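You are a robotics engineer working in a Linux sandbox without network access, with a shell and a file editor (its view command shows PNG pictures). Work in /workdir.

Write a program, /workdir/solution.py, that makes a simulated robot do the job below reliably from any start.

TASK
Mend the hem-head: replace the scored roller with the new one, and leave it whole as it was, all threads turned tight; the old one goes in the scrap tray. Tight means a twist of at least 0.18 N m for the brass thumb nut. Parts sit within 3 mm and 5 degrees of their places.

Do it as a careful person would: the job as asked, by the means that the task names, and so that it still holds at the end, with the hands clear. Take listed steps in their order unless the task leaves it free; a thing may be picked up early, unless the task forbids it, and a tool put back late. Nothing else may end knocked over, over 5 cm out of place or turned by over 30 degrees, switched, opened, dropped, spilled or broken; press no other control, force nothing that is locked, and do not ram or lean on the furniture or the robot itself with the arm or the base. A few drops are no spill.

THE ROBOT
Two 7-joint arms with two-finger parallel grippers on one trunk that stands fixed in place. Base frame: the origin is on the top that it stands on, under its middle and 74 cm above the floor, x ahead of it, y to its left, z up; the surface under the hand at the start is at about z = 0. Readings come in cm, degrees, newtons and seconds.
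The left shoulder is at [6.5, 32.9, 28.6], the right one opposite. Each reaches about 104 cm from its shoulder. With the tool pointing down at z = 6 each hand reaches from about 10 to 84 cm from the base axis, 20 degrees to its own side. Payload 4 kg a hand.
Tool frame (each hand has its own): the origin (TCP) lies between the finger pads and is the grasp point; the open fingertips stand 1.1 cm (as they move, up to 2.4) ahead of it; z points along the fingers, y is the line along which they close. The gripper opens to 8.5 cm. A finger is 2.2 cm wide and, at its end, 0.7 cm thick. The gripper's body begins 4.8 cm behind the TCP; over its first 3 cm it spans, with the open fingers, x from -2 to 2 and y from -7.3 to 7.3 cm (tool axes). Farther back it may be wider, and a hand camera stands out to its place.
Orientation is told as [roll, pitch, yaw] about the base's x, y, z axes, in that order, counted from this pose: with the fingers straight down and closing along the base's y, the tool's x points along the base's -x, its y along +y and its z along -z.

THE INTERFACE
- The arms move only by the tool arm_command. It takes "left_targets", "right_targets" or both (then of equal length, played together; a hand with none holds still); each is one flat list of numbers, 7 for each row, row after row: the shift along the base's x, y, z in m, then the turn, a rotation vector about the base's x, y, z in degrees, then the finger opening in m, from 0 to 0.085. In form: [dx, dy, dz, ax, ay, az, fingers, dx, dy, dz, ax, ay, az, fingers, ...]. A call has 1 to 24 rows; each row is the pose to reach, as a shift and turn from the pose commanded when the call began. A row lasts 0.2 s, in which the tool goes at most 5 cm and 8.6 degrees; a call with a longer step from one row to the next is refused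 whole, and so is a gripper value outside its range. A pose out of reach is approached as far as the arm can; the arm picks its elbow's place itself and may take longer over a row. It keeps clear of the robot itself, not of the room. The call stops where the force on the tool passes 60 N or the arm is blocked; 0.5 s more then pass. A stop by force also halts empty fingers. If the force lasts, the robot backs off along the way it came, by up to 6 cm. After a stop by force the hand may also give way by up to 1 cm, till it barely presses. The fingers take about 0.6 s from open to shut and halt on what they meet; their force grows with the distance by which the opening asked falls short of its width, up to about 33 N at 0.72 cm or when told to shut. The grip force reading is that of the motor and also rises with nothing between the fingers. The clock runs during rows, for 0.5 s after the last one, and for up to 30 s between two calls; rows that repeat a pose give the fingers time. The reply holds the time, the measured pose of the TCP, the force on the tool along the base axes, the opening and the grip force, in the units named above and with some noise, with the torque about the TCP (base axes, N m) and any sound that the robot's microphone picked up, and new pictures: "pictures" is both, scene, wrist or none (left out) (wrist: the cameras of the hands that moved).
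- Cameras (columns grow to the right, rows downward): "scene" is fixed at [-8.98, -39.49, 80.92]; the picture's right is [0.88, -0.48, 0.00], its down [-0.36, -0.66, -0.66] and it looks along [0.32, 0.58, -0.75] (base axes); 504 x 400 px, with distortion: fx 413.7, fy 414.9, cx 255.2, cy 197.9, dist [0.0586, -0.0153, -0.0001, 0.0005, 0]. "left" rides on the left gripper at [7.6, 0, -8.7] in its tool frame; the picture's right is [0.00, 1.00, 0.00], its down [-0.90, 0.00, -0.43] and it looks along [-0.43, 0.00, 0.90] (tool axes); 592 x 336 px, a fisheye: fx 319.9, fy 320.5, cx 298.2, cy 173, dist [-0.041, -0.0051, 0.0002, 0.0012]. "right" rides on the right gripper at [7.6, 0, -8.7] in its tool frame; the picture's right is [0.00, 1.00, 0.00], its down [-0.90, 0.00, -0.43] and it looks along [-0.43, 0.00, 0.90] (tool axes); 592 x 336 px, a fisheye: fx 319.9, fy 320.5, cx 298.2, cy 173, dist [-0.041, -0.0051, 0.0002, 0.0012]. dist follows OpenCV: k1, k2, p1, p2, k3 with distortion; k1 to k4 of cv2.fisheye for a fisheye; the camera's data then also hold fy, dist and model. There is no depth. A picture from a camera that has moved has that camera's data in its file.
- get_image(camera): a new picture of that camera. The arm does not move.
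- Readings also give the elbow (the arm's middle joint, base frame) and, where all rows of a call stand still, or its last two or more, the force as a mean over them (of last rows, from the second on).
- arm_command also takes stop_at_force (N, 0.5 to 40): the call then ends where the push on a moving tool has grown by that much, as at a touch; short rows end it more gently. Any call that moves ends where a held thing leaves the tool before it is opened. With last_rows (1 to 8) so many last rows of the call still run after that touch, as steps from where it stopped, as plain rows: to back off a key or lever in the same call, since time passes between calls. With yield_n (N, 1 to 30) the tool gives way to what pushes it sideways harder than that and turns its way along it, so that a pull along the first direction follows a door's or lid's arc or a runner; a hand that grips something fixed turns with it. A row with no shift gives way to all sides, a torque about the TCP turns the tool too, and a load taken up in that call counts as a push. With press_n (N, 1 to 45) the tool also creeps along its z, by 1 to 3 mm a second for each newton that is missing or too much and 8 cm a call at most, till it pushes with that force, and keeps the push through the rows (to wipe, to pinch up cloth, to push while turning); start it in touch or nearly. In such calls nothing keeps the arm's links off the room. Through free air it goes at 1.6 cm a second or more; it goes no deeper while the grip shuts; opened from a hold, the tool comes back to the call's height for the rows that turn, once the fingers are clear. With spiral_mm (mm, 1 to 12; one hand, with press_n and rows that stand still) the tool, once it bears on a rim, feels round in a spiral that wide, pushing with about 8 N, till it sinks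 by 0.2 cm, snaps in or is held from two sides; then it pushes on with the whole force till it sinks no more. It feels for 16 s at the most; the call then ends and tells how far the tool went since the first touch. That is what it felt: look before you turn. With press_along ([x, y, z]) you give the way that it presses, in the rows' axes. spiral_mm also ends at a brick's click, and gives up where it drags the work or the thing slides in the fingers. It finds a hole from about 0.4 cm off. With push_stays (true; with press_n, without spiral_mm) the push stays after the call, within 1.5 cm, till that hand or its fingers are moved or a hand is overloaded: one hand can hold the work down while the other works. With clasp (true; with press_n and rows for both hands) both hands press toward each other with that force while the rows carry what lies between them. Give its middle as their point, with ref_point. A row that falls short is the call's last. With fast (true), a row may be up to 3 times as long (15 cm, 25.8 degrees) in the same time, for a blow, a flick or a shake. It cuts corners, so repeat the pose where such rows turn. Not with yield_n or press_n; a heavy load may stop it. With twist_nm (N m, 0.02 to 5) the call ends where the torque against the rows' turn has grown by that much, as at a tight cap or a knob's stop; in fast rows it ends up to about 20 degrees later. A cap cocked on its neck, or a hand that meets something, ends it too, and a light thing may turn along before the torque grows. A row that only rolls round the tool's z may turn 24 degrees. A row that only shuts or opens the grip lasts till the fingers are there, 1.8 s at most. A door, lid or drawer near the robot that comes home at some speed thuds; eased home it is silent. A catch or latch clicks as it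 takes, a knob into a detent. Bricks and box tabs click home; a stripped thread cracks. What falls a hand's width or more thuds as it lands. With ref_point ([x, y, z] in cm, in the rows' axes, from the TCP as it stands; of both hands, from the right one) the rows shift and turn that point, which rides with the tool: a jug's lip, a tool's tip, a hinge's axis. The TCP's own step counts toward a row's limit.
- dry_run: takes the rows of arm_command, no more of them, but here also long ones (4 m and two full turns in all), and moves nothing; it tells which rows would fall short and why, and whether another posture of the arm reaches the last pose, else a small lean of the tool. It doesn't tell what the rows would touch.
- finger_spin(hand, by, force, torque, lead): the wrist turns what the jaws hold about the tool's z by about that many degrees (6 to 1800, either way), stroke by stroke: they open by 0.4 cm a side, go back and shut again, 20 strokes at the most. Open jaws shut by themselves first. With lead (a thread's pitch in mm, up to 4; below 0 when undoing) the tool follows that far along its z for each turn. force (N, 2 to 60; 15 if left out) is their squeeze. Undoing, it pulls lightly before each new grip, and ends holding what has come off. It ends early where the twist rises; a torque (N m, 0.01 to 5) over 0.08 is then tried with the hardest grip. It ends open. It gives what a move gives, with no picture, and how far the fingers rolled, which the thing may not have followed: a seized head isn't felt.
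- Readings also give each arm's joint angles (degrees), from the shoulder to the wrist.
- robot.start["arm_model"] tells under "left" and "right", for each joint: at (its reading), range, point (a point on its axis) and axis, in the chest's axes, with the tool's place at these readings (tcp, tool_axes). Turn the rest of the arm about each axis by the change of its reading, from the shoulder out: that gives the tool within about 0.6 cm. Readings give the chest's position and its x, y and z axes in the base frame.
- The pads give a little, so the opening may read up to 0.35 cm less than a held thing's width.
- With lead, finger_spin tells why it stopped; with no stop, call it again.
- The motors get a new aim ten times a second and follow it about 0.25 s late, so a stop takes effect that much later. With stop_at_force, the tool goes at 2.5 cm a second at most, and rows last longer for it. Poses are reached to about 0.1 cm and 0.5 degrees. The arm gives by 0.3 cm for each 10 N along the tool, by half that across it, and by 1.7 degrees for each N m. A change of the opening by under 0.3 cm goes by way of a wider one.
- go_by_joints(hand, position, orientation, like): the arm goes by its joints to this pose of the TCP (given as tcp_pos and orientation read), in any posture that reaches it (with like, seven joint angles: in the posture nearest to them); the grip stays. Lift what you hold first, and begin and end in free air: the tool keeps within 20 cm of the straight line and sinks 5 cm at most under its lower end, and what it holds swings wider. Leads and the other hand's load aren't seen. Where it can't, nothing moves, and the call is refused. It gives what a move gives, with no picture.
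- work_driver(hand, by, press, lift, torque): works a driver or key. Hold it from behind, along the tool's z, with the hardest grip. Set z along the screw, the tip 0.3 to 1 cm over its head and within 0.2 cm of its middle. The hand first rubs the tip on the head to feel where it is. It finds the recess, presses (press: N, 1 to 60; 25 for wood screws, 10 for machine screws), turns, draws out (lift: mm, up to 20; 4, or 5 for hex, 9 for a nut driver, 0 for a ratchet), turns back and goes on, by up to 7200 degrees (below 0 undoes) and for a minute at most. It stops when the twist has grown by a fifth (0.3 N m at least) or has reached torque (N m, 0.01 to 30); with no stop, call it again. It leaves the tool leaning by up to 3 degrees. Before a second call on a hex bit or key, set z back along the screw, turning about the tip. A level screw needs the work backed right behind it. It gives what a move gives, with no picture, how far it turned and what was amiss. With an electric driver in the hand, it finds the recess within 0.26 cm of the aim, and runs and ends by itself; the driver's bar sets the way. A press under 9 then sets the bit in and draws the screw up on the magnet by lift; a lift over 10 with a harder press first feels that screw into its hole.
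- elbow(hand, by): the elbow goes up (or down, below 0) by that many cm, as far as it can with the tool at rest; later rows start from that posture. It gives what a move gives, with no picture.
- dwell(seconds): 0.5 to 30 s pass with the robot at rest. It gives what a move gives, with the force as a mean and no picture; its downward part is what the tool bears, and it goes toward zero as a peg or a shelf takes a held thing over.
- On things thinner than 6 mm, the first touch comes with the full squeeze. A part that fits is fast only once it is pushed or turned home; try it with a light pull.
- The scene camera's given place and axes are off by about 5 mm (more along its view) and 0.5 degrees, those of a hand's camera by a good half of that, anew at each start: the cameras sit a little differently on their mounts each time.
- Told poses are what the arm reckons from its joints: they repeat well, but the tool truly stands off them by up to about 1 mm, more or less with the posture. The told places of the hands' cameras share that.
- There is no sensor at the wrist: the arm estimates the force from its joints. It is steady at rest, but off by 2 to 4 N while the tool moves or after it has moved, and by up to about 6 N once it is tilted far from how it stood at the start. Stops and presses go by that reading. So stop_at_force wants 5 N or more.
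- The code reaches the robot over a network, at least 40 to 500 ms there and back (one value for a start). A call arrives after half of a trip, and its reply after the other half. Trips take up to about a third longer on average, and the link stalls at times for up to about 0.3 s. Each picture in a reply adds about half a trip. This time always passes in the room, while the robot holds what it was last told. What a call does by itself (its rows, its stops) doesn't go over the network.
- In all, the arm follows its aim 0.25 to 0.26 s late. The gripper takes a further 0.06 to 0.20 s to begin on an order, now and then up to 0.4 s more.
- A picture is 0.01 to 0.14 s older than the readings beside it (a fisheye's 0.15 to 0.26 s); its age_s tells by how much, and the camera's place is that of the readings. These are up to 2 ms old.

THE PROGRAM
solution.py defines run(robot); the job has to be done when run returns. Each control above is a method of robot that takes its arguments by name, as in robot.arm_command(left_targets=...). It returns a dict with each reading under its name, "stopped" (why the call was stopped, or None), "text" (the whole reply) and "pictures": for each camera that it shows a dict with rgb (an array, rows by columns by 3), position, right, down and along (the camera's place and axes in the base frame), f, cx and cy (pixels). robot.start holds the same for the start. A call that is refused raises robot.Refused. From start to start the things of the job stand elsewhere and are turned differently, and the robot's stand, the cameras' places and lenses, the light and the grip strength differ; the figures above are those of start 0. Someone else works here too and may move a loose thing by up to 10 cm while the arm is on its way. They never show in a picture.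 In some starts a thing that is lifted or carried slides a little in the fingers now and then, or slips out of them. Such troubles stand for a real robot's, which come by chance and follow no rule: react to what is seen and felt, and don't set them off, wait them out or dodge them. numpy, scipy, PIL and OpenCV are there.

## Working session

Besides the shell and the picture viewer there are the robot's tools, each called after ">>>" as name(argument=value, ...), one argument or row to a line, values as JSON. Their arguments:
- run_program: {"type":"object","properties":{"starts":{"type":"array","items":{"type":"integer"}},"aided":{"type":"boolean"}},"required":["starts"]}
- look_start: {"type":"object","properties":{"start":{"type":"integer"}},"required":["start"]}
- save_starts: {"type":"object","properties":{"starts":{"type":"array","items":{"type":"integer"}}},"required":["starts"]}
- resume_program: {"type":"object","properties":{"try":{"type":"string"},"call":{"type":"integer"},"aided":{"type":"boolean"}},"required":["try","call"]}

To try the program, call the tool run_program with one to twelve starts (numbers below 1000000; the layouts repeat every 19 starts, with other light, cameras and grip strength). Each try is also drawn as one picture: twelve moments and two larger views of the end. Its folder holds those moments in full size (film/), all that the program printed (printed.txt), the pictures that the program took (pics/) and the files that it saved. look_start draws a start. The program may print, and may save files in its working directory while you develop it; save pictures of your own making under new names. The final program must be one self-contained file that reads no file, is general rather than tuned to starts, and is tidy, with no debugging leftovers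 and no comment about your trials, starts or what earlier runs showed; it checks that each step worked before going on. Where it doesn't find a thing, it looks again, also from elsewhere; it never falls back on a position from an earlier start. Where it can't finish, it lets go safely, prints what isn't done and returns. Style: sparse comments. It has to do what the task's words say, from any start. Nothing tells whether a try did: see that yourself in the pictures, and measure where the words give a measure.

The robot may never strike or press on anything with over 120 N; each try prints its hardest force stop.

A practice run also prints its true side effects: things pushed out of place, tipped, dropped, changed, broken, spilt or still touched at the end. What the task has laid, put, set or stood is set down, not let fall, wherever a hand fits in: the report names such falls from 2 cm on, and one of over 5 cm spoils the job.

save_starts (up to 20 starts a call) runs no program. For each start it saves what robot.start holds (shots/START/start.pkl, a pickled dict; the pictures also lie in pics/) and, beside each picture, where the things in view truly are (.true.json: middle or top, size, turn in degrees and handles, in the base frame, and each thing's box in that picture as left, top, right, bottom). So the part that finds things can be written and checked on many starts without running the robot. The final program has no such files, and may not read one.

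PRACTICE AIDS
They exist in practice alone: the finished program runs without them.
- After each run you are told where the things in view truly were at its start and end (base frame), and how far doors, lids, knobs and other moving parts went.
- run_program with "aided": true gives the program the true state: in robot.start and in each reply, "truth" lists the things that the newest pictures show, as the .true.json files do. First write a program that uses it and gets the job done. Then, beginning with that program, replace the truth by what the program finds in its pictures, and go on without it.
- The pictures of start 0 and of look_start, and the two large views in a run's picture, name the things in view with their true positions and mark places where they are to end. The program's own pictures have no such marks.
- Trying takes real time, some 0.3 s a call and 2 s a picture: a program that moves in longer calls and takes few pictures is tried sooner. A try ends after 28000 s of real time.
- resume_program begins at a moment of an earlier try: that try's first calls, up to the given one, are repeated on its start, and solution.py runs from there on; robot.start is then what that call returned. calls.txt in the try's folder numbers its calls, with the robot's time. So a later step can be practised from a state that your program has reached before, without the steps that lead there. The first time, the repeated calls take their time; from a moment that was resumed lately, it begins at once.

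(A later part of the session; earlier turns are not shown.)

```bash
cd /workdir && ls && cat src/a_head.py src/b_parts.py
```

```text
dev
m0.png
m1.png
pics
runs
shots
solution.py
src
start0
"""Replace the scored roller of the hem-head. Lengths in cm, angles in degrees, base frame."""
from dataclasses import dataclass

import cv2
import numpy as np
from scipy import ndimage
from scipy.optimize import least_squares
from scipy.spatial.transform import Rotation

UP = np.array([0.0, 0.0, 1.0])

SHOULDER = np.array([6.0, -33.0, 28.6])
WRIST_RISE = 31.0           # from the TCP up to the wrist joint
FOLDED = 25.2               # the wrist comes no nearer to the shoulder
EASY_YAW = -140.0           # the wrist turns freely by 90 degrees either way from here
STROKE = 150.0
WIDE = 8.5

STUD_GAP = 7.2
STUD_TOP = 12.4
PLATE_TOP = 0.8
PITCH = 0.125
THREAD = 0.72               # how far a nut travels on its thread
TWISTS = (0.3, 0.24, 0.2)   # N m, the first that the grip can give

# Red-green and green-blue log ratios relative to the table's, and their spreads.
TABLE = (0.0, 0.0, 0.06, 0.065)
BRASS = (0.16, 0.56, 0.24, 0.36)
BRONZE = (0.25, 0.52, 0.24, 0.33)
BLUE = (-0.41, -0.61, 0.3, 0.33)
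STEEL = (-0.03, -0.2, 0.15, 0.13)
RUST = (0.24, 0.13, 0.14, 0.16)
RED = (0.95, -0.08, 0.55, 0.3)
GREEN = (-0.105, -0.105, 0.035, 0.045)
OPPONENT = np.array([[1 / 3, 1, 0], [1 / 3, -1, 1], [1 / 3, 0, -1]], np.float32)


class Setback(Exception):
    """A step went wrong and may be tried again."""


# ---------------------------------------------------------------- geometry

def turn(*vector):
    return Rotation.from_rotvec(vector, degrees=True).as_matrix()


def wrap(angle, period=360):
    return (angle + period / 2) % period - period / 2


def length(v):
    return np.linalg.norm(v, axis=-1)


def at_height(place, z):
    return np.array([place[0], place[1], z], float)


@dataclass
class Pose:
    place: np.ndarray
    axes: np.ndarray

    def __call__(self, points):
        return np.asarray(points) @ self.axes.T + self.place

    def __mul__(self, other):
        return Pose(self(other.place), self.axes @ other.axes)

    def inverse(self):
        return Pose(-self.place @ self.axes, self.axes.T)

    def nudged(self, step):
        return self * Pose(np.asarray(step[:3], float), turn(*step[3:]))

    @property
    def yaw(self):
        return np.degrees(np.arctan2(self.axes[1, 0], self.axes[0, 0]))

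    @property
    def tilt(self):
        return np.degrees(np.arccos(np.clip(self.axes[2, 2], -1, 1)))


def level(place, yaw=0.0):
    return Pose(np.array(place, float), turn(0, 0, yaw))


def hand_pose(state):
    """A state is x, y, z, lean about x and y, yaw. The hand's z is up, its y the closing line, its camera at -x."""
    return Pose(np.array(state[:3], float), turn(state[3], state[4], 0) @ turn(0, 0, state[5]))


def hand_state(pose):
    swing = Rotation.align_vectors([pose.axes[:, 2]], [UP])[0]
    yaw = Pose(pose.place, swing.as_matrix().T @ pose.axes).yaw
    return np.r_[pose.place, swing.as_rotvec(degrees=True)[:2], EASY_YAW + wrap(yaw - EASY_YAW)]


def upright(place, yaw):
    """The state at this place, leaning away from the shoulder only where the arm cannot fold further."""
    out = at_height(place - SHOULDER, 0)
    axis = np.cross(UP, out / length(out))
    for lean in range(40):
        state = np.r_[place, lean * axis[:2], yaw]
        if length(hand_pose(state)(WRIST_RISE * UP) - SHOULDER) >= FOLDED:
            break
    return state


def raised(state, by):
    return state + [0, 0, by, 0, 0, 0]


def fingertip(opening):
    """How far the fingertips stand ahead of the TCP."""
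    return np.interp(opening, [0.5, 3.0, 4.3, 5.6, 7.0, 8.5], [2.43, 2.36, 2.22, 1.98, 1.63, 1.1])


def gripper_solids(opening):
    """Corner points of the fingers and their links, in the hand's frame."""
    y, z = opening / 2, -fingertip(opening)
    finger = [(y, z), (y + 0.8, z), (y + 1.7, z + 1), (y + 2.2, z + 4), (y, z + 4)]
    links = [(y, z + 4), (y + 3.2, z + 4.2), (y + 3.4, z + 6), (6.5, 8), (0, 8), (0, 4.8)]
    return [np.array([(x, side * a, b) for a, b in outline for x in (-half, 0, half)])
            for outline, half in ((finger, 1.15), (links, 2.0)) for side in (-1, 1)]


def hand_points(opening):
    camera = [(x, y, 6.5) for x in (-9.8, -7.6, -5.4) for y in (-2.2, 0, 2.2)]
    wrist = [(x, y, 15) for x in (-8.5, -3) for y in (-4.5, 0, 4.5)] + [(4.5, y, 9) for y in (-3, 0, 3)]
    return np.concatenate([*gripper_solids(opening), camera, wrist])


# ---------------------------------------------------------------- parts
# An edge model has a row per sample: point, tangent and the normals of the two faces that meet there.

def ring(radius, z, face_a, face_b, count=48, x=0.0):
    """A circular edge; the faces' normals are given as (outward, upward)."""
    angle = np.linspace(0, 2 * np.pi, count, endpoint=False)
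    out = np.column_stack([np.cos(angle), np.sin(angle), np.zeros(count)])
    faces = [a * out + b * UP for a, b in (face_a, face_b)]
    return np.stack([radius * out + [x, 0, z], np.cross(UP, out), *faces], axis=1)


def bore(radius, low, high, x=0.0):
    return [ring(radius, low, (0, -1), (0, -1), 24, x), ring(radius, high, (0, 1), (0, 1), 24, x)]


def drum(radius, low, high):
    return [ring(radius, low, (0, -1), (1, 0)), ring(radius, high, (0, 1), (1, 0))]


def box(*size):
    half, unit = np.array(size) / 2, np.eye(3)
    return [np.array([[(s * unit[i] + a * unit[j] + b * unit[k] + UP) * half, unit[i], a * unit[j], b * unit[k]]
                      for s in np.linspace(-0.85, 0.85, count)])
            for i, j, k, count in ((0, 1, 2, 24), (1, 2, 0, 12), (2, 0, 1, 3)) for a in (-1, 1) for b in (-1, 1)]


@dataclass(eq=False)
class Part:
    """A part's frame has its origin in the middle of its foot."""
    name: str
    size: tuple
    colour: tuple
    edges: np.ndarray
    grip: float = 0.0       # height of the fingertips over the foot when it is held
    seat: float = 0.0       # height of the foot in the assembled head
    station: float = 0.0    # distance from the shaft toward the second stud
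    pose: Pose = None       # where it was last seen

    def __post_init__(self):
        self.edges = np.concatenate(self.edges)
        self.length, self.width, self.height = self.size
        self.round = self.length == self.width
        self.threaded = self.colour == BRASS


def make_parts():
    roller = drum(2.75, 0.05, 1.95) + bore(0.7, 0.05, 1.95)
    spacer = drum(1.26, 0.05, 1.15) + bore(0.68, 0.05, 1.15)
    bevel = [ring(2.46, 0.03, (0, -1), (1, 0)), ring(2.5, 0.6, (1, 0), (0.8, 0.6)),
             ring(1.6, 1.8, (0, 1), (0.8, 0.6)), *bore(0.7, 0.05, 1.75)]
    bridge = box(10.4, 2.98, 1.2) + bore(0.47, 0, 1.2, STUD_GAP / 2) + bore(0.47, 0, 1.2, -STUD_GAP / 2)
    nut = drum(1.485, 0.8, 1.75) + bore(0.445, 0.05, 1.75)
    return (Part("scrap tray", (13, 11, 2.8), RED, box(13, 11, 2.8)),
            Part("scored roller", (5.6, 5.6, 2.0), RUST, roller, 0.9, 4.9),
            Part("new roller", (5.6, 5.6, 2.0), STEEL, roller, 0.9, 4.9),
            Part("spacer", (2.6, 2.6, 1.2), BRONZE, spacer, 0.22, 6.9),
            Part("bevelled roller", (5.0, 5.0, 1.8), STEEL, bevel, 0.12, 8.1),
            Part("bridge", (10.4, 3.0, 1.2), BLUE, bridge, 0.22, 10.0, STUD_GAP / 2),
            Part("shaft nut", (3.0, 3.0, 1.8), BRASS, nut, 0.35, 11.2),
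            Part("post nut", (3.0, 3.0, 1.8), BRASS, nut, 0.35, 11.2, STUD_GAP))
```

```bash
cd /workdir && cat src/c_vision.py src/d_bench.py
```

```text
# ---------------------------------------------------------------- vision

def sample(image, pixels):
    flat = pixels.reshape(-1, 2)
    padded = np.resize(flat, (len(flat) // 512 + 1, 512, 2)).astype(np.float32)
    values = cv2.remap(image, padded, None, cv2.INTER_LINEAR, borderMode=cv2.BORDER_REPLICATE)
    return values.reshape(-1, *image.shape[2:])[:len(flat)].reshape(pixels.shape[:-1] + image.shape[2:])


def is_colour(tint, colour):
    return length((tint - colour[:2]) / colour[2:]) < 1


class View:
    """A picture of the hand's fisheye camera. `mount` corrects the camera's told pose."""

    def __init__(self, picture, mount, hidden_by=()):
        self.told = Pose(np.array(picture["position"], float),
                         np.column_stack([picture[k] for k in ("right", "down", "along")]))
        self.camera = self.told.nudged(mount)
        self.focal = np.array([picture["f"], picture["fy"]])
        self.centre = np.array([picture["cx"], picture["cy"]])
        self.lens = np.r_[np.array(picture["dist"])[::-1], 1.0]
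        self.image = cv2.GaussianBlur(picture["rgb"].astype(np.float32), (0, 0), 0.8) + 12
        self.open = np.zeros(self.image.shape[:2], np.float32)
        self.open[4:-4, 12:-12] = 1
        for solid in hidden_by:
            self.hide(solid)

    def hide(self, solid):
        outline = cv2.convexHull(np.round(self.project(solid)).astype(np.int32))
        cv2.fillConvexPoly(self.open, outline, 0)
        cv2.polylines(self.open, [outline], True, 0, 5)

    def project(self, points):
        local = (points - self.camera.place) @ self.camera.axes
        radius = np.maximum(length(local[..., :2]), 1e-9)
        angle = np.minimum(np.arctan2(radius, local[..., 2]), 1.5)
        scale = angle * np.polyval(self.lens, angle ** 2) / radius
        return local[..., :2] * scale[..., None] * self.focal + self.centre

    def shows(self, points):
        return sample(self.open, self.project(points)) > 0.5

    def tint(self, points):
        return np.log(sample(self.image, self.project(points))) @ OPPONENT[:, 1:]

    def edges(self, model, pose):
        """The model's visible samples: points, normals in the picture, and weights that favour outlines."""
        points = pose(model[:, 0])
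        sight = (self.camera.place - points) @ pose.axes
        facing = np.einsum("nkj,nj->nk", model[:, 2:], sight) > 0
        keep = facing.any(axis=1) & self.shows(points)
        along = self.project(points + 0.01 * model[:, 1] @ pose.axes.T) - self.project(points)
        normals = along[:, ::-1] * [1, -1] / np.maximum(length(along), 1e-9)[:, None]
        return model[keep, 0], normals[keep], np.where(facing.all(axis=1), 0.5, 1.0)[keep]

    def match(self, model, pose, reach):
        """Pairs each visible sample with the best edge within `reach` pixels along its normal."""
        points, normals, weights = self.edges(model, pose)
        pixels = self.project(pose(points))
        offsets = np.arange(-reach - 1, reach + 1.01, 0.25)
        line = pixels[:, None] + offsets[:, None] * normals[:, None]
        side = normals[:, None, ::-1] * [1, -1]
        profile = sum(sample(self.image, line + s * side) for s in (-1.2, 0, 1.2))
        profile = profile / profile.mean(axis=1, keepdims=True) @ OPPONENT * [1, 1.5, 1.5]
        slope = length(profile[:, 4:] - profile[:, :-4])
        middle, offsets = slope[:, 2:-2], offsets[4:-4]
        peak = middle >= ndimage.maximum_filter1d(slope, 5, axis=1)[:, 2:-2]
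        merit = middle * peak * np.exp(-0.7 * (offsets / reach) ** 2)
        weights = weights * np.clip((merit.max(axis=1) - 0.02) / 0.05, 0, 1)
        return points, normals, pixels + offsets[merit.argmax(axis=1), None] * normals, weights

    def misses(self, matches, pose):
        points, normals, targets, _ = matches
        return np.sum((self.project(pose(points)) - targets) * normals, axis=1)

    def residuals(self, matches, pose, reach):
        miss = self.misses(matches, pose) * 3 / reach
        return matches[3] * np.sign(miss) * np.sqrt(np.log1p(miss ** 2))


def support(views, model, pose):
    """The share of the visible model that lies on edges of the pictures."""
    found = total = 0.0
    for view in views:
        matches = view.match(model, pose, 3)
        found += np.sum(matches[3] * np.exp(-0.5 * view.misses(matches, pose) ** 2))
        total += view.edges(model, pose)[2].sum()
    return found / max(total, 45)


def fit(views, model, pose, freedom, reaches=(6, 4, 2, 2)):
    """Refines a pose on the pictures' edges; `freedom` is its likely error in shifts and turns."""
    basis = np.diag(np.array(freedom, float))[:, np.array(freedom) > 0]
    step = np.zeros(basis.shape[1])

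    def errors(trial, found, reach):
        moved = pose.nudged(basis @ trial)
        return np.concatenate([trial] + [v.residuals(m, moved, reach) for v, m in zip(views, found)])

    for reach in reaches:
        found = [view.match(model, pose.nudged(basis @ step), reach) for view in views]
        step = least_squares(errors, step, method="lm", ftol=1e-4, args=(found, reach)).x
    pose = pose.nudged(basis @ step)
    return support(views, model, pose), pose


def calibrate(views, model, pose):
    """Fits the camera's mount together with the place of a fixed model that was seen from all round."""
    spread = np.array([0.3, 0.3, 0.3, 0.3, 0.3, 0.3, 1, 1, 0.01, 0.01, 0.01, 5])
    step = np.zeros(12)

    def apply(trial):
        for view in views:
            view.camera = view.told.nudged((trial * spread)[:6])
        return pose.nudged((trial * spread)[6:])

    def errors(trial, found, reach):
        moved = apply(trial)
        return np.concatenate([trial] + [v.residuals(m, moved, reach) for v, m in zip(views, found)])

    for reach in (20, 14, 10, 7, 5, 3, 2, 2):
        moved = apply(step)
        found = [view.match(model, moved, reach) for view in views]
        step = least_squares(errors, step, method="lm", ftol=1e-5, args=(found, reach)).x
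    moved = apply(step)
    return support(views, model, moved), moved, (step * spread)[:6]


def plane(low, high, pitch, z):
    x, y = np.meshgrid(np.arange(low[0], high[0], pitch), np.arange(low[1], high[1], pitch), indexing="ij")
    return np.dstack([x, y, np.full(x.shape, float(z))])


def footprint(part, pose, points, margin=0.0):
    local = level(pose(part.height / 2 * UP), pose.yaw).inverse()(points)
    if part.round:
        return length(local[..., :2]) < part.width / 2 + margin
    return np.all(np.abs(local[..., :2]) < np.array(part.size[:2]) / 2 + margin, axis=-1)


def patches(share, seen, points, part, count):
    """The level poses at which a map of colour shares best matches the part's footprint."""
    pitch = points[1, 0, 0] - points[0, 0, 0]
    half = pitch * np.ceil((length(np.array(part.size[:2])) / 2 + 2) / pitch)
    kernel = plane((-half, -half), (half + pitch / 2, half + pitch / 2), pitch, 0)

    def mean_in(mask):
        weights = (mask / mask.sum()).astype(np.float32)
        found, shown = (cv2.filter2D(m.astype(np.float32), -1, weights, borderType=cv2.BORDER_CONSTANT)
                        for m in (share, seen))
        return found / np.maximum(shown, 0.6)

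    yaws = [0] if part.round else range(0, 180, 5)
    scores = []
    for yaw in yaws:
        inside, near, around = (footprint(part, level((0, 0, 0), yaw), kernel, m) for m in (0, 0.2, 1.4))
        scores.append(mean_in(inside) - mean_in(around & ~near))
    best, turned = np.max(scores, axis=0), np.argmax(scores, axis=0)
    peaks = np.argwhere((best == ndimage.maximum_filter(best, int(2.5 / pitch))) & (best > 0.2))
    peaks = sorted(map(tuple, peaks), key=lambda peak: -best[peak])[:count]
    return [(best[peak], level(points[peak], yaws[turned[peak]])) for peak in peaks]


# ---------------------------------------------------------------- the bench

class Bench:
    """What is known of the table: its colour, its bare areas, the head and the loose parts."""
    LOW, HIGH, CELL = np.array([-12.0, -52.0]), np.array([66.0, 64.0]), 0.5
    # In the head's frame, whose x runs from the shaft to the post: from, to, half width, top.
    HEAD = ((-6.5, 31.5, 6.5, PLATE_TOP), (-2.5, 18, 2.2, 4.6), (10.5, 18, 2.0, 9.5),
            (17, 28, 4.5, 11.0), (27.5, 31, 5.5, 12.5))

    def __init__(self, parts):
        self.parts, self.tray = parts, parts[0]
        self.cells = plane(self.LOW, self.HIGH, self.CELL, 0)
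        self.bare = np.zeros(self.cells.shape[:2], bool)
        self.leaflet = np.zeros(self.cells.shape[:2])
        self.table_tint = np.zeros(2)
        self.head = None

    def lookup(self, grid, points):
        index = np.round((np.asarray(points)[..., :2] - self.LOW) / self.CELL).astype(int)
        index = np.clip(index, 0, np.array(grid.shape) - 1)
        return grid[index[..., 0], index[..., 1]]

    def distance(self, mask):
        return ndimage.distance_transform_edt(~mask) * self.CELL

    def learn_tint(self, views):
        points = plane((12, -40), (40, 5), 1, 0)
        tints = np.concatenate([view.tint(points)[view.shows(points)] for view in views])
        self.table_tint = np.median(tints, axis=0)
        for _ in range(3):
            self.table_tint = np.median(tints[is_colour(tints - self.table_tint, TABLE)], axis=0)

    def share(self, views, points, colour):
        """For each point, the share of the views showing it in which it has this colour, and whether any does."""
        hits = shown = 0
        for view in views:
            seen, tint = view.shows(points), view.tint(points) - self.table_tint
            hits = hits + (seen & is_colour(tint, colour) & ~is_colour(tint, GREEN))
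            shown = shown + seen
        return hits / np.maximum(shown, 1), shown > 0

    def observe(self, views, span=np.inf):
        share, seen = self.share(views, self.cells, TABLE)
        seen &= length((self.cells - views[0].camera.place)[..., :2]) < span
        self.bare[seen] = share[seen] > 0.3
        self.bare = ndimage.median_filter(self.bare, 3)

    def map_leaflet(self):
        """Large covered or unseen areas beyond the head count as a board that leans away from the robot."""
        covered = ~self.bare & (self.cells[..., 0] > self.head.place[0] + 8)
        if self.tray.pose:
            covered &= ~footprint(self.tray, self.tray.pose, self.cells, 2)
        covered &= self.distance(self.distance(~covered) > 4.5) < 7.5
        self.leaflet = np.minimum(2.9 * self.CELL * np.cumsum(covered, axis=0), 27) * covered

    def fixed_heights(self):
        local = self.head.inverse()(self.cells)
        heights = np.zeros(self.bare.shape)
        for start, end, half, top in self.HEAD:
            heights[(local[..., 0] > start) & (local[..., 0] < end) & (np.abs(local[..., 1]) < half)] = top
        return heights

    def floor(self, place):
        """The height of the surface on which a loose part would lie here."""
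        if self.tray.pose and footprint(self.tray, self.tray.pose, place, -1):
            return 0.4
        return self.lookup(self.fixed_heights(), place)

    def heights(self, without=None):
        """A map of how high things reach."""
        heights = self.fixed_heights()
        unknown = ~self.bare & (self.distance(heights > 0) > 1)
        for part in self.parts:
            if part.pose:
                unknown &= ~footprint(part, part.pose, self.cells, 2)
        layers = [heights, 3.0 * unknown, self.leaflet]
        for part in self.parts:
            if part.pose and part is not without:
                covered = footprint(part, part.pose, self.cells)
                if part is self.tray:
                    covered &= ~footprint(part, part.pose, self.cells, -0.7)
                layers.append(covered * part.pose(part.edges[:, 0])[:, 2].max())
        posts = [(self.head((x, 0, 0)), 1.0, STUD_TOP) for x in (0, STUD_GAP)]
        robot = [(SHOULDER, 5.5, 30), (SHOULDER * [1, -1, 1], 5.5, 30), (np.zeros(3), 5.5, 14)]
        layers += [top * (length((self.cells - place)[..., :2]) < radius) for place, radius, top in posts + robot]
        return np.max(layers, axis=0)

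    def clearances(self, states, opening, without=None):
        """For each state, how far the hand stays sideways from anything as high as itself."""
        heights = self.heights(without)
        points = np.array([hand_pose(state)(hand_points(opening)) for state in states])
        tiers = np.array([0.05, PLATE_TOP + 0.05, 1.5, 2.2, 3.2, 4.7, 6, 7.5, 9, 11.1, 13.2, 16, 20])
        tier = np.maximum(np.searchsorted(tiers, points[..., 2]) - 1, 0)
        gaps = np.zeros(tier.shape)
        for k in np.unique(tier):
            solid = heights > tiers[k]
            gaps[tier == k] = self.lookup(self.distance(solid) - self.distance(~solid), points[tier == k])
        return gaps.min(axis=1)

    def roomiest(self, states, opening, without=None):
        awkward = np.abs(np.array(states)[:, 5] - EASY_YAW) / 150
        return states[np.argmax(np.minimum(self.clearances(states, opening, without), 2.5) - awkward)]

    def route(self, start, goal, points, without=None):
        """States from start to goal that keep the given points of the hand just above whatever is below them."""
        heights = ndimage.maximum_filter(self.heights(without), 7)
        count = int(max(length((goal - start)[:2]) / 2, length((goal - start)[3:]) / 8)) + 2
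        states = np.linspace(start, goal, count)
        lowest = min(start[2], goal[2])
        for state in states:
            offsets = hand_pose(state)(points) - state[2] * UP
            wrist = hand_pose(state)(WRIST_RISE * UP) - state[2] * UP - SHOULDER
            unfolded = np.sqrt(max(FOLDED ** 2 - length(wrist[:2]) ** 2, 0)) - wrist[2]
            clear = np.max(np.maximum(self.lookup(heights, offsets), 2.4) + 1.5 - offsets[:, 2])
            state[2] = max(lowest, unfolded, clear)
        ramp = 4.0 * np.abs(np.subtract.outer(np.arange(count), np.arange(count)))
        states[:, 2] = np.max(ndimage.maximum_filter1d(states[:, 2], 3) - ramp, axis=1)
        return [*states, goal]

    def room_for(self, part):
        """A map of how much room is to spare round a part that is laid down."""
        heights = self.heights(part)
        reach = length((self.cells - SHOULDER)[..., :2])
        return np.min([self.distance(~self.bare | (heights > 0)) - part.length / 2 - 3,
                       self.distance(heights > 5) - 10, reach - 25, 62 - reach,
                       self.cells[..., 0] - 12], axis=0)

    def free_spot(self, part):
        room = self.room_for(part)
        cost = length(self.cells - self.head.place) - 5 * np.minimum(room, 1.5) + 1000 * (room < 0)
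        if cost.min() > 500:
            raise Setback(f"there is no room to lay the {part.name} down")
        return self.cells[np.unravel_index(cost.argmin(), cost.shape)]

    def seat(self, part):
        return self.head * level((part.station, 0, part.seat))

    def on_head(self, part):
        return part.pose is not None and length((part.pose.place - self.seat(part).place)[:2]) < 0.5 \
            and part.seat - 0.5 < part.pose.place[2] < STUD_TOP

    def find_head(self, views, bridge, model):
        """The bridge under two brass nuts; the shaft is at the end away from the red spring."""
        points = plane(self.LOW, self.HIGH, 0.25, bridge.seat + bridge.height)
        found = []
        for _, guess in patches(*self.share(views, points, BLUE), points, bridge, 4):
            for shift in np.arange(-3, 3.1, 0.25):
                for yaw in np.r_[-10:11:5, 170:191:5]:
                    head = level(at_height(guess((shift, 0, 0)), 0), guess.yaw + yaw) * level((-STUD_GAP / 2, 0, 0))
                    nuts = [self.share(views, head(ring(1.1, 13, (0, 1), (0, 1), x=x)[:, 0]), BRASS)[0].mean()
                            for x in (0, STUD_GAP)]
                    spring = self.share(views, head(plane((13, -1), (17, 1), 0.25, 8)), RED)[0].mean()
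                    if min(nuts) > 0.3 and spring > 0.1:
                        found.append((sum(nuts) + spring, head))
        if not found:
            return None
        return fit(views, model, max(found, key=lambda f: f[0])[1], (1, 1, 0, 0, 0, 10))[1]

    def find(self, views, part, near=None):
        """The best match of a loose part, lying flat, as (support, pose)."""
        low, high = (self.LOW, self.HIGH) if near is None else (near - 16, near + 16)
        points = plane(low, high, 0.2, part.height * 0.8)
        others = [p for p in self.parts if p.pose and p not in (part, self.tray) and not self.on_head(p)]
        found = [(0.0, None)]
        for score, guess in patches(*self.share(views, points, part.colour), points, part, 6):
            if part is not self.tray and any(length((p.pose.place - guess.place)[:2]) < 1.5 for p in others):
                continue
            guess.place[2] = 0 if part is self.tray else self.floor(guess.place)
            if guess.place[2] <= PLATE_TOP and self.lookup(self.leaflet, guess.place) < 15:
                quality, pose = fit(views, part.edges, guess, (1, 1, 0, 0, 0, 0 if part.round else 10), (9, 6, 4, 2, 2))
                found.append((quality * min(1, score / 0.4), pose))
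        return max(found, key=lambda f: f[0])
```

View /workdir/m0.png

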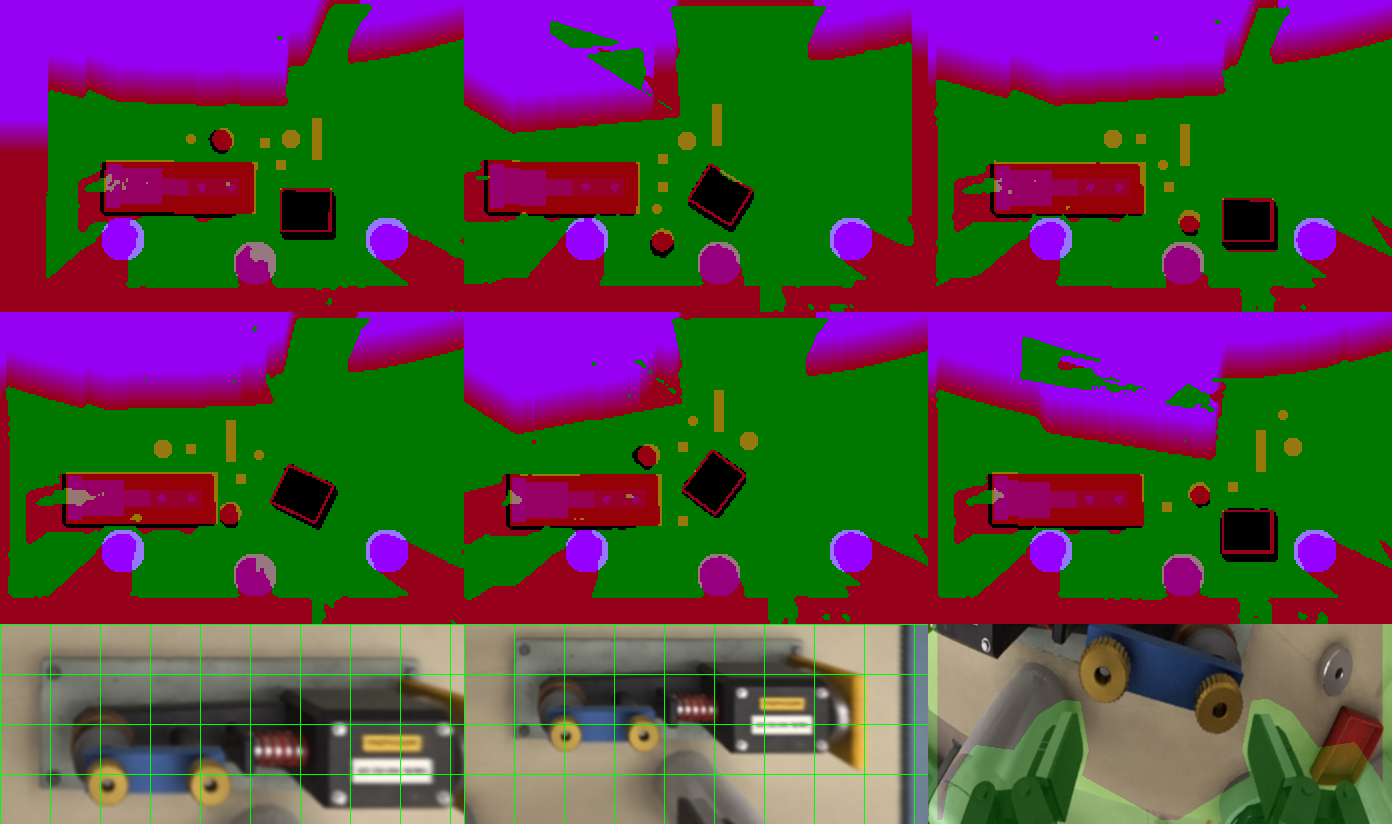

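```bash
cd /workdir && ls dev runs && cat dev/base1.py && cat dev/t1.py && cat dev/util.py
```

```text
dev:
base0.py
base1.py
col.py
geo.py
mont.py
t1.py
util.py

runs:
002_start0
003_start0
004_start0
005_start0
006_start0
007_start0
008_start0
009_start0
009_start12
009_start13
009_start16
009_start4
009_start5
010_start4
import numpy as np, pickle
from scipy.spatial.transform import Rotation as Rot
def ori(r=0,p=0,y=0): return Rot.from_euler('xyz',[r,p,y],degrees=True)
def tip(w): return np.interp(w,[0.5,3,5.6,8.5],[2.43,2.36,1.98,1.1])
def show(tag,o):
    t=[l for l in o['text'].split('\n') if not l.startswith(('left_','chest','right_elbow','right joints','right_joint'))]
    print(tag,' | '.join(t).replace('right_','').replace('orientation','o').replace('wrist_torque','T').replace('tcp_pos','p').replace('ft_force','F').replace('the commanded pose now lies on the row\'s line, as far along as the tool got',''))
def truth(o,*names):
    for t in o.get('truth',[]):
        if 'centre' in t and any(n in t['name'] for n in names): print('   T',t['name'],t['centre'],t['size'],t['yaw'],t['tilt'],t['foot_top_z'])
class Arm:
    def __init__(s,robot,hand='right'):
        s.r=robot;s.h=hand;s.g=min(8.5,robot.start[hand+'_grip_width']);s.yaw=-90
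        if robot.start[hand+'_grip_force']>5:s.g=0
        s.sync(robot.start)
    def sync(s,o):
        s.o=o;s.p=np.array(o[s.h+'_tcp_pos']);r,p,y=o[s.h+'_orientation'];s.yaw+=(y-s.yaw+180)%360-180;return o
    def rows(s,rows,pics='none',**kw):
        flat=[float(v) for p,y,g in rows for v in (*((np.array(p)-s.p)/100),0,0,y-s.yaw,g/100)]
        o=s.o=s.r.arm_command(**{s.h+'_targets':flat},pictures=pics,**kw)
        s.p,s.yaw,s.g=np.array(rows[-1][0],float),rows[-1][1],rows[-1][2]
        if o['stopped'] or 'press_n' in kw or 'out of reach' in o['text']: s.sync(o)
        if 'out of reach' in o['text']: show('REACH',o)
        return o
    def go(s,p=None,yaw=None,g=None,step=4.5,pics='none',hold=0,**kw):
        p=s.p if p is None else np.array(p,float);yaw=s.yaw if yaw is None else yaw;g=s.g if g is None else g
        while True:
            d=p-s.p;v=yaw-s.yaw
            n=int(max(1,np.ceil(np.linalg.norm(d)/step),np.ceil(abs(v)/(8.4 if np.linalg.norm(d)>0 else 23))))
            rows=[(s.p+d*k/n,s.yaw+v*k/n,g) for k in range(1,min(n,24-hold)+1)]
            rows+=[rows[-1]]*hold
            last=n<=24-hold
            o=s.rows(rows,pics if last else 'none',**kw)
            if last or o['stopped'] or 'out of reach' in o['text']: return o
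    def z(s,z,**kw): return s.go([*s.p[:2],z],**kw)
def level(a):
    r,p,y=a.o['right_orientation'];v=(ori(0,0,y)*ori(r,p,y).inv()).as_rotvec(degrees=True)
    a.r.arm_command(right_targets=[0,0,0,*map(float,v),a.g/100])
def brief(tag,o): print(tag,o['time_s'],o['right_tcp_pos'],o['right_orientation'],'F',o['right_ft_force'],'Tz',o['right_wrist_torque'][2],o['right_grip_width'],(o['stopped'] or '')[:90],[l for l in o['text'].split('\n') if 'sound' in l or 'hear' in l or 'roll' in l or 'twist' in l])
def nutA(robot):
    for t in robot.get_image(camera='right')['truth']:
        if 'nut' in t['name'] and t['centre'][0]<25: print('      T',t['centre'],t['yaw'],t['tilt'],t['foot_top_z'])
exec(open('dev/util.py').read())
import time
ims=[]
for s,y0,new,tray in ((0,6,(30.9,8),(13.3,-12.7)),(4,26,(5.8,14.2),(17,-.3)),(5,16,(10.7,-1.6),(11,-16)),(12,16,(15.4,6.2),(20.2,-11.7)),(13,21,(29.9,17.4),(23.2,1.3)),(16,16,(20.3,-4.1),(11,-16))):
    t=time.time()
    fs=sorted(glob.glob(f'runs/009_start{s}/pics/*right.png'))[1:];vs=[load(f) for f in fs]
    parts=make_parts();b=Bench(parts);b.learn_tint(vs[:3])
    m=[]
    for p in parts[5:]:
        e=(p.edges if p.round else np.concatenate(box(10.4,2.98,1.2))).copy();e[:,0]+=[p.station,0,p.seat];m.append(e)
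    m=np.concatenate(m)
    h=b.find_head(vs[2:3],parts[5],m)
    q,b.head,mount=calibrate(vs[3:],m,h)
    vs=[load(f,mount) for f in fs]
    b.observe(vs[:3]);qt,b.tray.pose=b.find(vs[:3],b.tray);b.map_leaflet();qn,parts[2].pose=b.find(vs[:3],parts[2])
    print(s,h.place[:2],round(h.yaw),round(q,2),b.head.place[:2],round(b.head.yaw,2),'tray',round(qt,2),b.tray.pose.place[:2]-tray,'new',round(qn,2),parts[2].pose.place[:2]-new,round(time.time()-t,1))
    for p in parts[:2:-1]: p.pose=level(b.free_spot(p))
    H=b.heights();i=np.dstack([np.clip(H*9,0,255),b.bare*120,(H>0)*150]).astype(np.uint8);ims.append(cv2.resize(i[::-1,::-1],None,fx=2,fy=2,interpolation=0))
sheet(ims,3)
v=vs[5];A=[]
for z in (.8,10.5):
    P=b.head(plane((-10,-10),(36.4,10),.1,z));A.append(np.clip(sample(vs[2].image,vs[2].project(P)),0,255).astype(np.uint8).transpose(1,0,2)[:,:,::-1].copy())
    for x in range(0,464,50):cv2.line(A[-1],(x,0),(x,200),(0,255,0),1)
    for x in range(0,200,50):cv2.line(A[-1],(0,x),(464,x),(0,255,0),1)
A.append(cv2.resize((v.rgb[:,:,::-1]*(1-.0*v.open[...,None])+(1-v.open[...,None])*[0,50,0]).clip(0,255).astype(np.uint8)[136:],(464,200)))
cv2.imwrite('m0.png',np.vstack([cv2.imread('m0.png'),np.hstack(A)]))
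import json,glob,os,sys,pickle
for _f in sorted(glob.glob('/workdir/src/[a-y]_*.py')): exec(compile(open(_f).read(),_f,'exec'))
CAMAX=np.array([[0,1,0],[.9026,0,.4305],[.4305,0,-.9026]]).T
def load(f,mount=np.zeros(6),opening=8.5):
    p=json.load(open(f[:-4]+'.json'));p['rgb']=cv2.imread(f)[:,:,::-1].copy()
    told=Pose(np.array(p['position']),np.column_stack([p[k] for k in('right','down','along')]))
    hand=told*Pose(np.array([-7.6,0,8.7]),CAMAX).inverse();v=View(p,mount,[hand(s) for s in gripper_solids(opening)]);v.hand=hand;v.rgb=p['rgb'];v.f=f;return v
def crop(v,model,pose,txt='',S=300):
    pts,n,w=v.edges(model,pose);px=v.project(pose(pts));al=v.project(pose(model[:,0]))
    c=(al.max(0)+al.min(0))/2;h=max((al.max(0)-al.min(0)).max()*.7,20);k=S/2/h
    M=np.array([[k,0,S/2-k*c[0]],[0,k,S/2-k*c[1]]]);i=cv2.warpAffine(v.rgb[:,:,::-1],M,(S,S),flags=cv2.INTER_CUBIC)
    for q in px@M[:,:2].T+M[:,2]: cv2.circle(i,tuple(np.round(q).astype(int)),1,(0,255,0),-1)
    i=i[::-1,::-1].copy()
    for j,t in enumerate(txt.split('\n')): cv2.putText(i,t,(3,12+13*j),0,.42,(255,255,0),1)
    return i
def sheet(ims,cols,f='m0.png'):
    ims=ims+[ims[0]*0]*(-len(ims)%cols);cv2.imwrite(f,np.vstack([np.hstack(ims[i:i+cols]) for i in range(0,len(ims),cols)]))
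np.set_printoptions(precision=3,suppress=True,linewidth=170)
def solve(obs,x0,sig,reaches=(12,8,5,3,2,2)):
    x=x0.copy()
    for reach in reaches:
        ms=[]
        for v,m,p in obs(x):
            mt=v.match(m,p,reach);idx=[np.argmin(length(m[:,0]-q)) for q in mt[0]];ms.append((idx,mt))
        def err(x): return np.concatenate([(x-x0)/sig]+[v.residuals((m[i,0],*mt[1:]),p,reach/3) for (v,m,p),(i,mt) in zip(obs(x),ms)])
        x=least_squares(err,x,method='lm',xtol=1e-5,ftol=1e-5).x
    return x
```

```bash
cd /workdir && cat solution.py | sed -n 1,400p | tail -n 80; ls runs/005_start0 runs/006_start0 runs/007* runs/008* runs/010*| head -60
```

```text
import numpy as np, pickle
from scipy.spatial.transform import Rotation as Rot
def ori(r=0,p=0,y=0): return Rot.from_euler('xyz',[r,p,y],degrees=True)
def tip(w): return np.interp(w,[0.5,3,5.6,8.5],[2.43,2.36,1.98,1.1])
def show(tag,o):
    t=[l for l in o['text'].split('\n') if not l.startswith(('left_','chest','right_elbow','right joints','right_joint'))]
    print(tag,' | '.join(t).replace('right_','').replace('orientation','o').replace('wrist_torque','T').replace('tcp_pos','p').replace('ft_force','F').replace('the commanded pose now lies on the row\'s line, as far along as the tool got',''))
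def truth(o,*names):
    for t in o.get('truth',[]):
        if 'centre' in t and any(n in t['name'] for n in names): print('   T',t['name'],t['centre'],t['size'],t['yaw'],t['tilt'],t['foot_top_z'])
class Arm:
    def __init__(s,robot,hand='right'):
        s.r=robot;s.h=hand;s.g=min(8.5,robot.start[hand+'_grip_width']);s.yaw=-90
        if robot.start[hand+'_grip_force']>5:s.g=0
        s.sync(robot.start)
    def sync(s,o):
        s.o=o;s.p=np.array(o[s.h+'_tcp_pos']);r,p,y=o[s.h+'_orientation'];s.yaw+=(y-s.yaw+180)%360-180;return o
    def rows(s,rows,pics='none',**kw):
        flat=[float(v) for p,y,g in rows for v in (*((np.array(p)-s.p)/100),0,0,y-s.yaw,g/100)]
        o=s.o=s.r.arm_command(**{s.h+'_targets':flat},pictures=pics,**kw)
        s.p,s.yaw,s.g=np.array(rows[-1][0],float),rows[-1][1],rows[-1][2]
        if o['stopped'] or 'press_n' in kw or 'out of reach' in o['text']: s.sync(o)
        if 'out of reach' in o['text']: show('REACH',o)
        return o
    def go(s,p=None,yaw=None,g=None,step=4.5,pics='none',hold=0,**kw):
        p=s.p if p is None else np.array(p,float);yaw=s.yaw if yaw is None else yaw;g=s.g if g is None else g
        while True:
            d=p-s.p;v=yaw-s.yaw
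            n=int(max(1,np.ceil(np.linalg.norm(d)/step),np.ceil(abs(v)/(8.4 if np.linalg.norm(d)>0 else 23))))
            rows=[(s.p+d*k/n,s.yaw+v*k/n,g) for k in range(1,min(n,24-hold)+1)]
            rows+=[rows[-1]]*hold
            last=n<=24-hold
            o=s.rows(rows,pics if last else 'none',**kw)
            if last or o['stopped'] or 'out of reach' in o['text']: return o
    def z(s,z,**kw): return s.go([*s.p[:2],z],**kw)
def level(a):
    r,p,y=a.o['right_orientation'];v=(ori(0,0,y)*ori(r,p,y).inv()).as_rotvec(degrees=True)
    a.r.arm_command(right_targets=[0,0,0,*map(float,v),a.g/100])
def brief(tag,o): print(tag,o['time_s'],o['right_tcp_pos'],o['right_orientation'],'F',o['right_ft_force'],'Tz',o['right_wrist_torque'][2],o['right_grip_width'],(o['stopped'] or '')[:90],[l for l in o['text'].split('\n') if 'sound' in l or 'hear' in l or 'roll' in l or 'twist' in l])
def nutA(robot):
    for t in robot.get_image(camera='right')['truth']:
        if 'nut' in t['name'] and t['centre'][0]<25: print('      T',t['centre'],t['yaw'],t['tilt'],t['foot_top_z'])
def run(robot):
    a=Arm(robot);l=Arm(robot,'left')
    J=lambda t,o:print(t,o['time_s'],np.round(o['right_joint angles']).astype(int).tolist(),np.round(o['right_elbow']).astype(int).tolist(),o['right_tcp_pos'],(o['stopped'] or '')[:80])
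    print(robot.start['left_joint angles']);J('start',robot.start)
    o=l.go([14,76,38],30);print(o['left_joint angles'],o['left_elbow'])
    J('up',a.z(33))
    for p,y in (([32,-4,33],-90),([38,-12,33],-180),([26,14,33],-180),([19,29.6,22],-180)):
        J('go',a.go(p,y))
    o=robot.elbow(hand='right',by=20);J('elbow',o);print(o['text'].split('\n')[-1][:200])
    a.go([19,33.2,16],g=3.9)
    for y in (-235,-180,-120,-60,-30,-235,-60,-235,-60): J(y,a.go(yaw=y))
    J('elbow',robot.elbow(hand='right',by=20))
    J('go',a.go([19,20,19],-135))
    J('go',a.go([5.8,14.2,19],-135,g=8.5))
    J('go',a.z(5))
    for y in (-225,-180,-120,-60,-20): J(y,a.go(yaw=y))
    J('go',a.go([5.8,14.2,19],-135))
    J('go',a.go([10.7,-1.6,19],-180))
    J('go',a.z(6))
    for y in (-225,-180,-120,-90,-60): J(y,a.go(yaw=y))
    print('.'*1500)
runs/005_start0:
calls.txt
film
film.png
pics
printed.txt
solution.py

runs/006_start0:
calls.txt
film
film.png
pics
printed.txt
solution.py

runs/007_start0:
calls.txt
film
film.png
pics
printed.txt
solution.py

runs/008_start0:
calls.txt
film
film.png
pics
printed.txt
solution.py

runs/010_start4:
calls.txt
film
film.png
pics
printed.txt
solution.py
```

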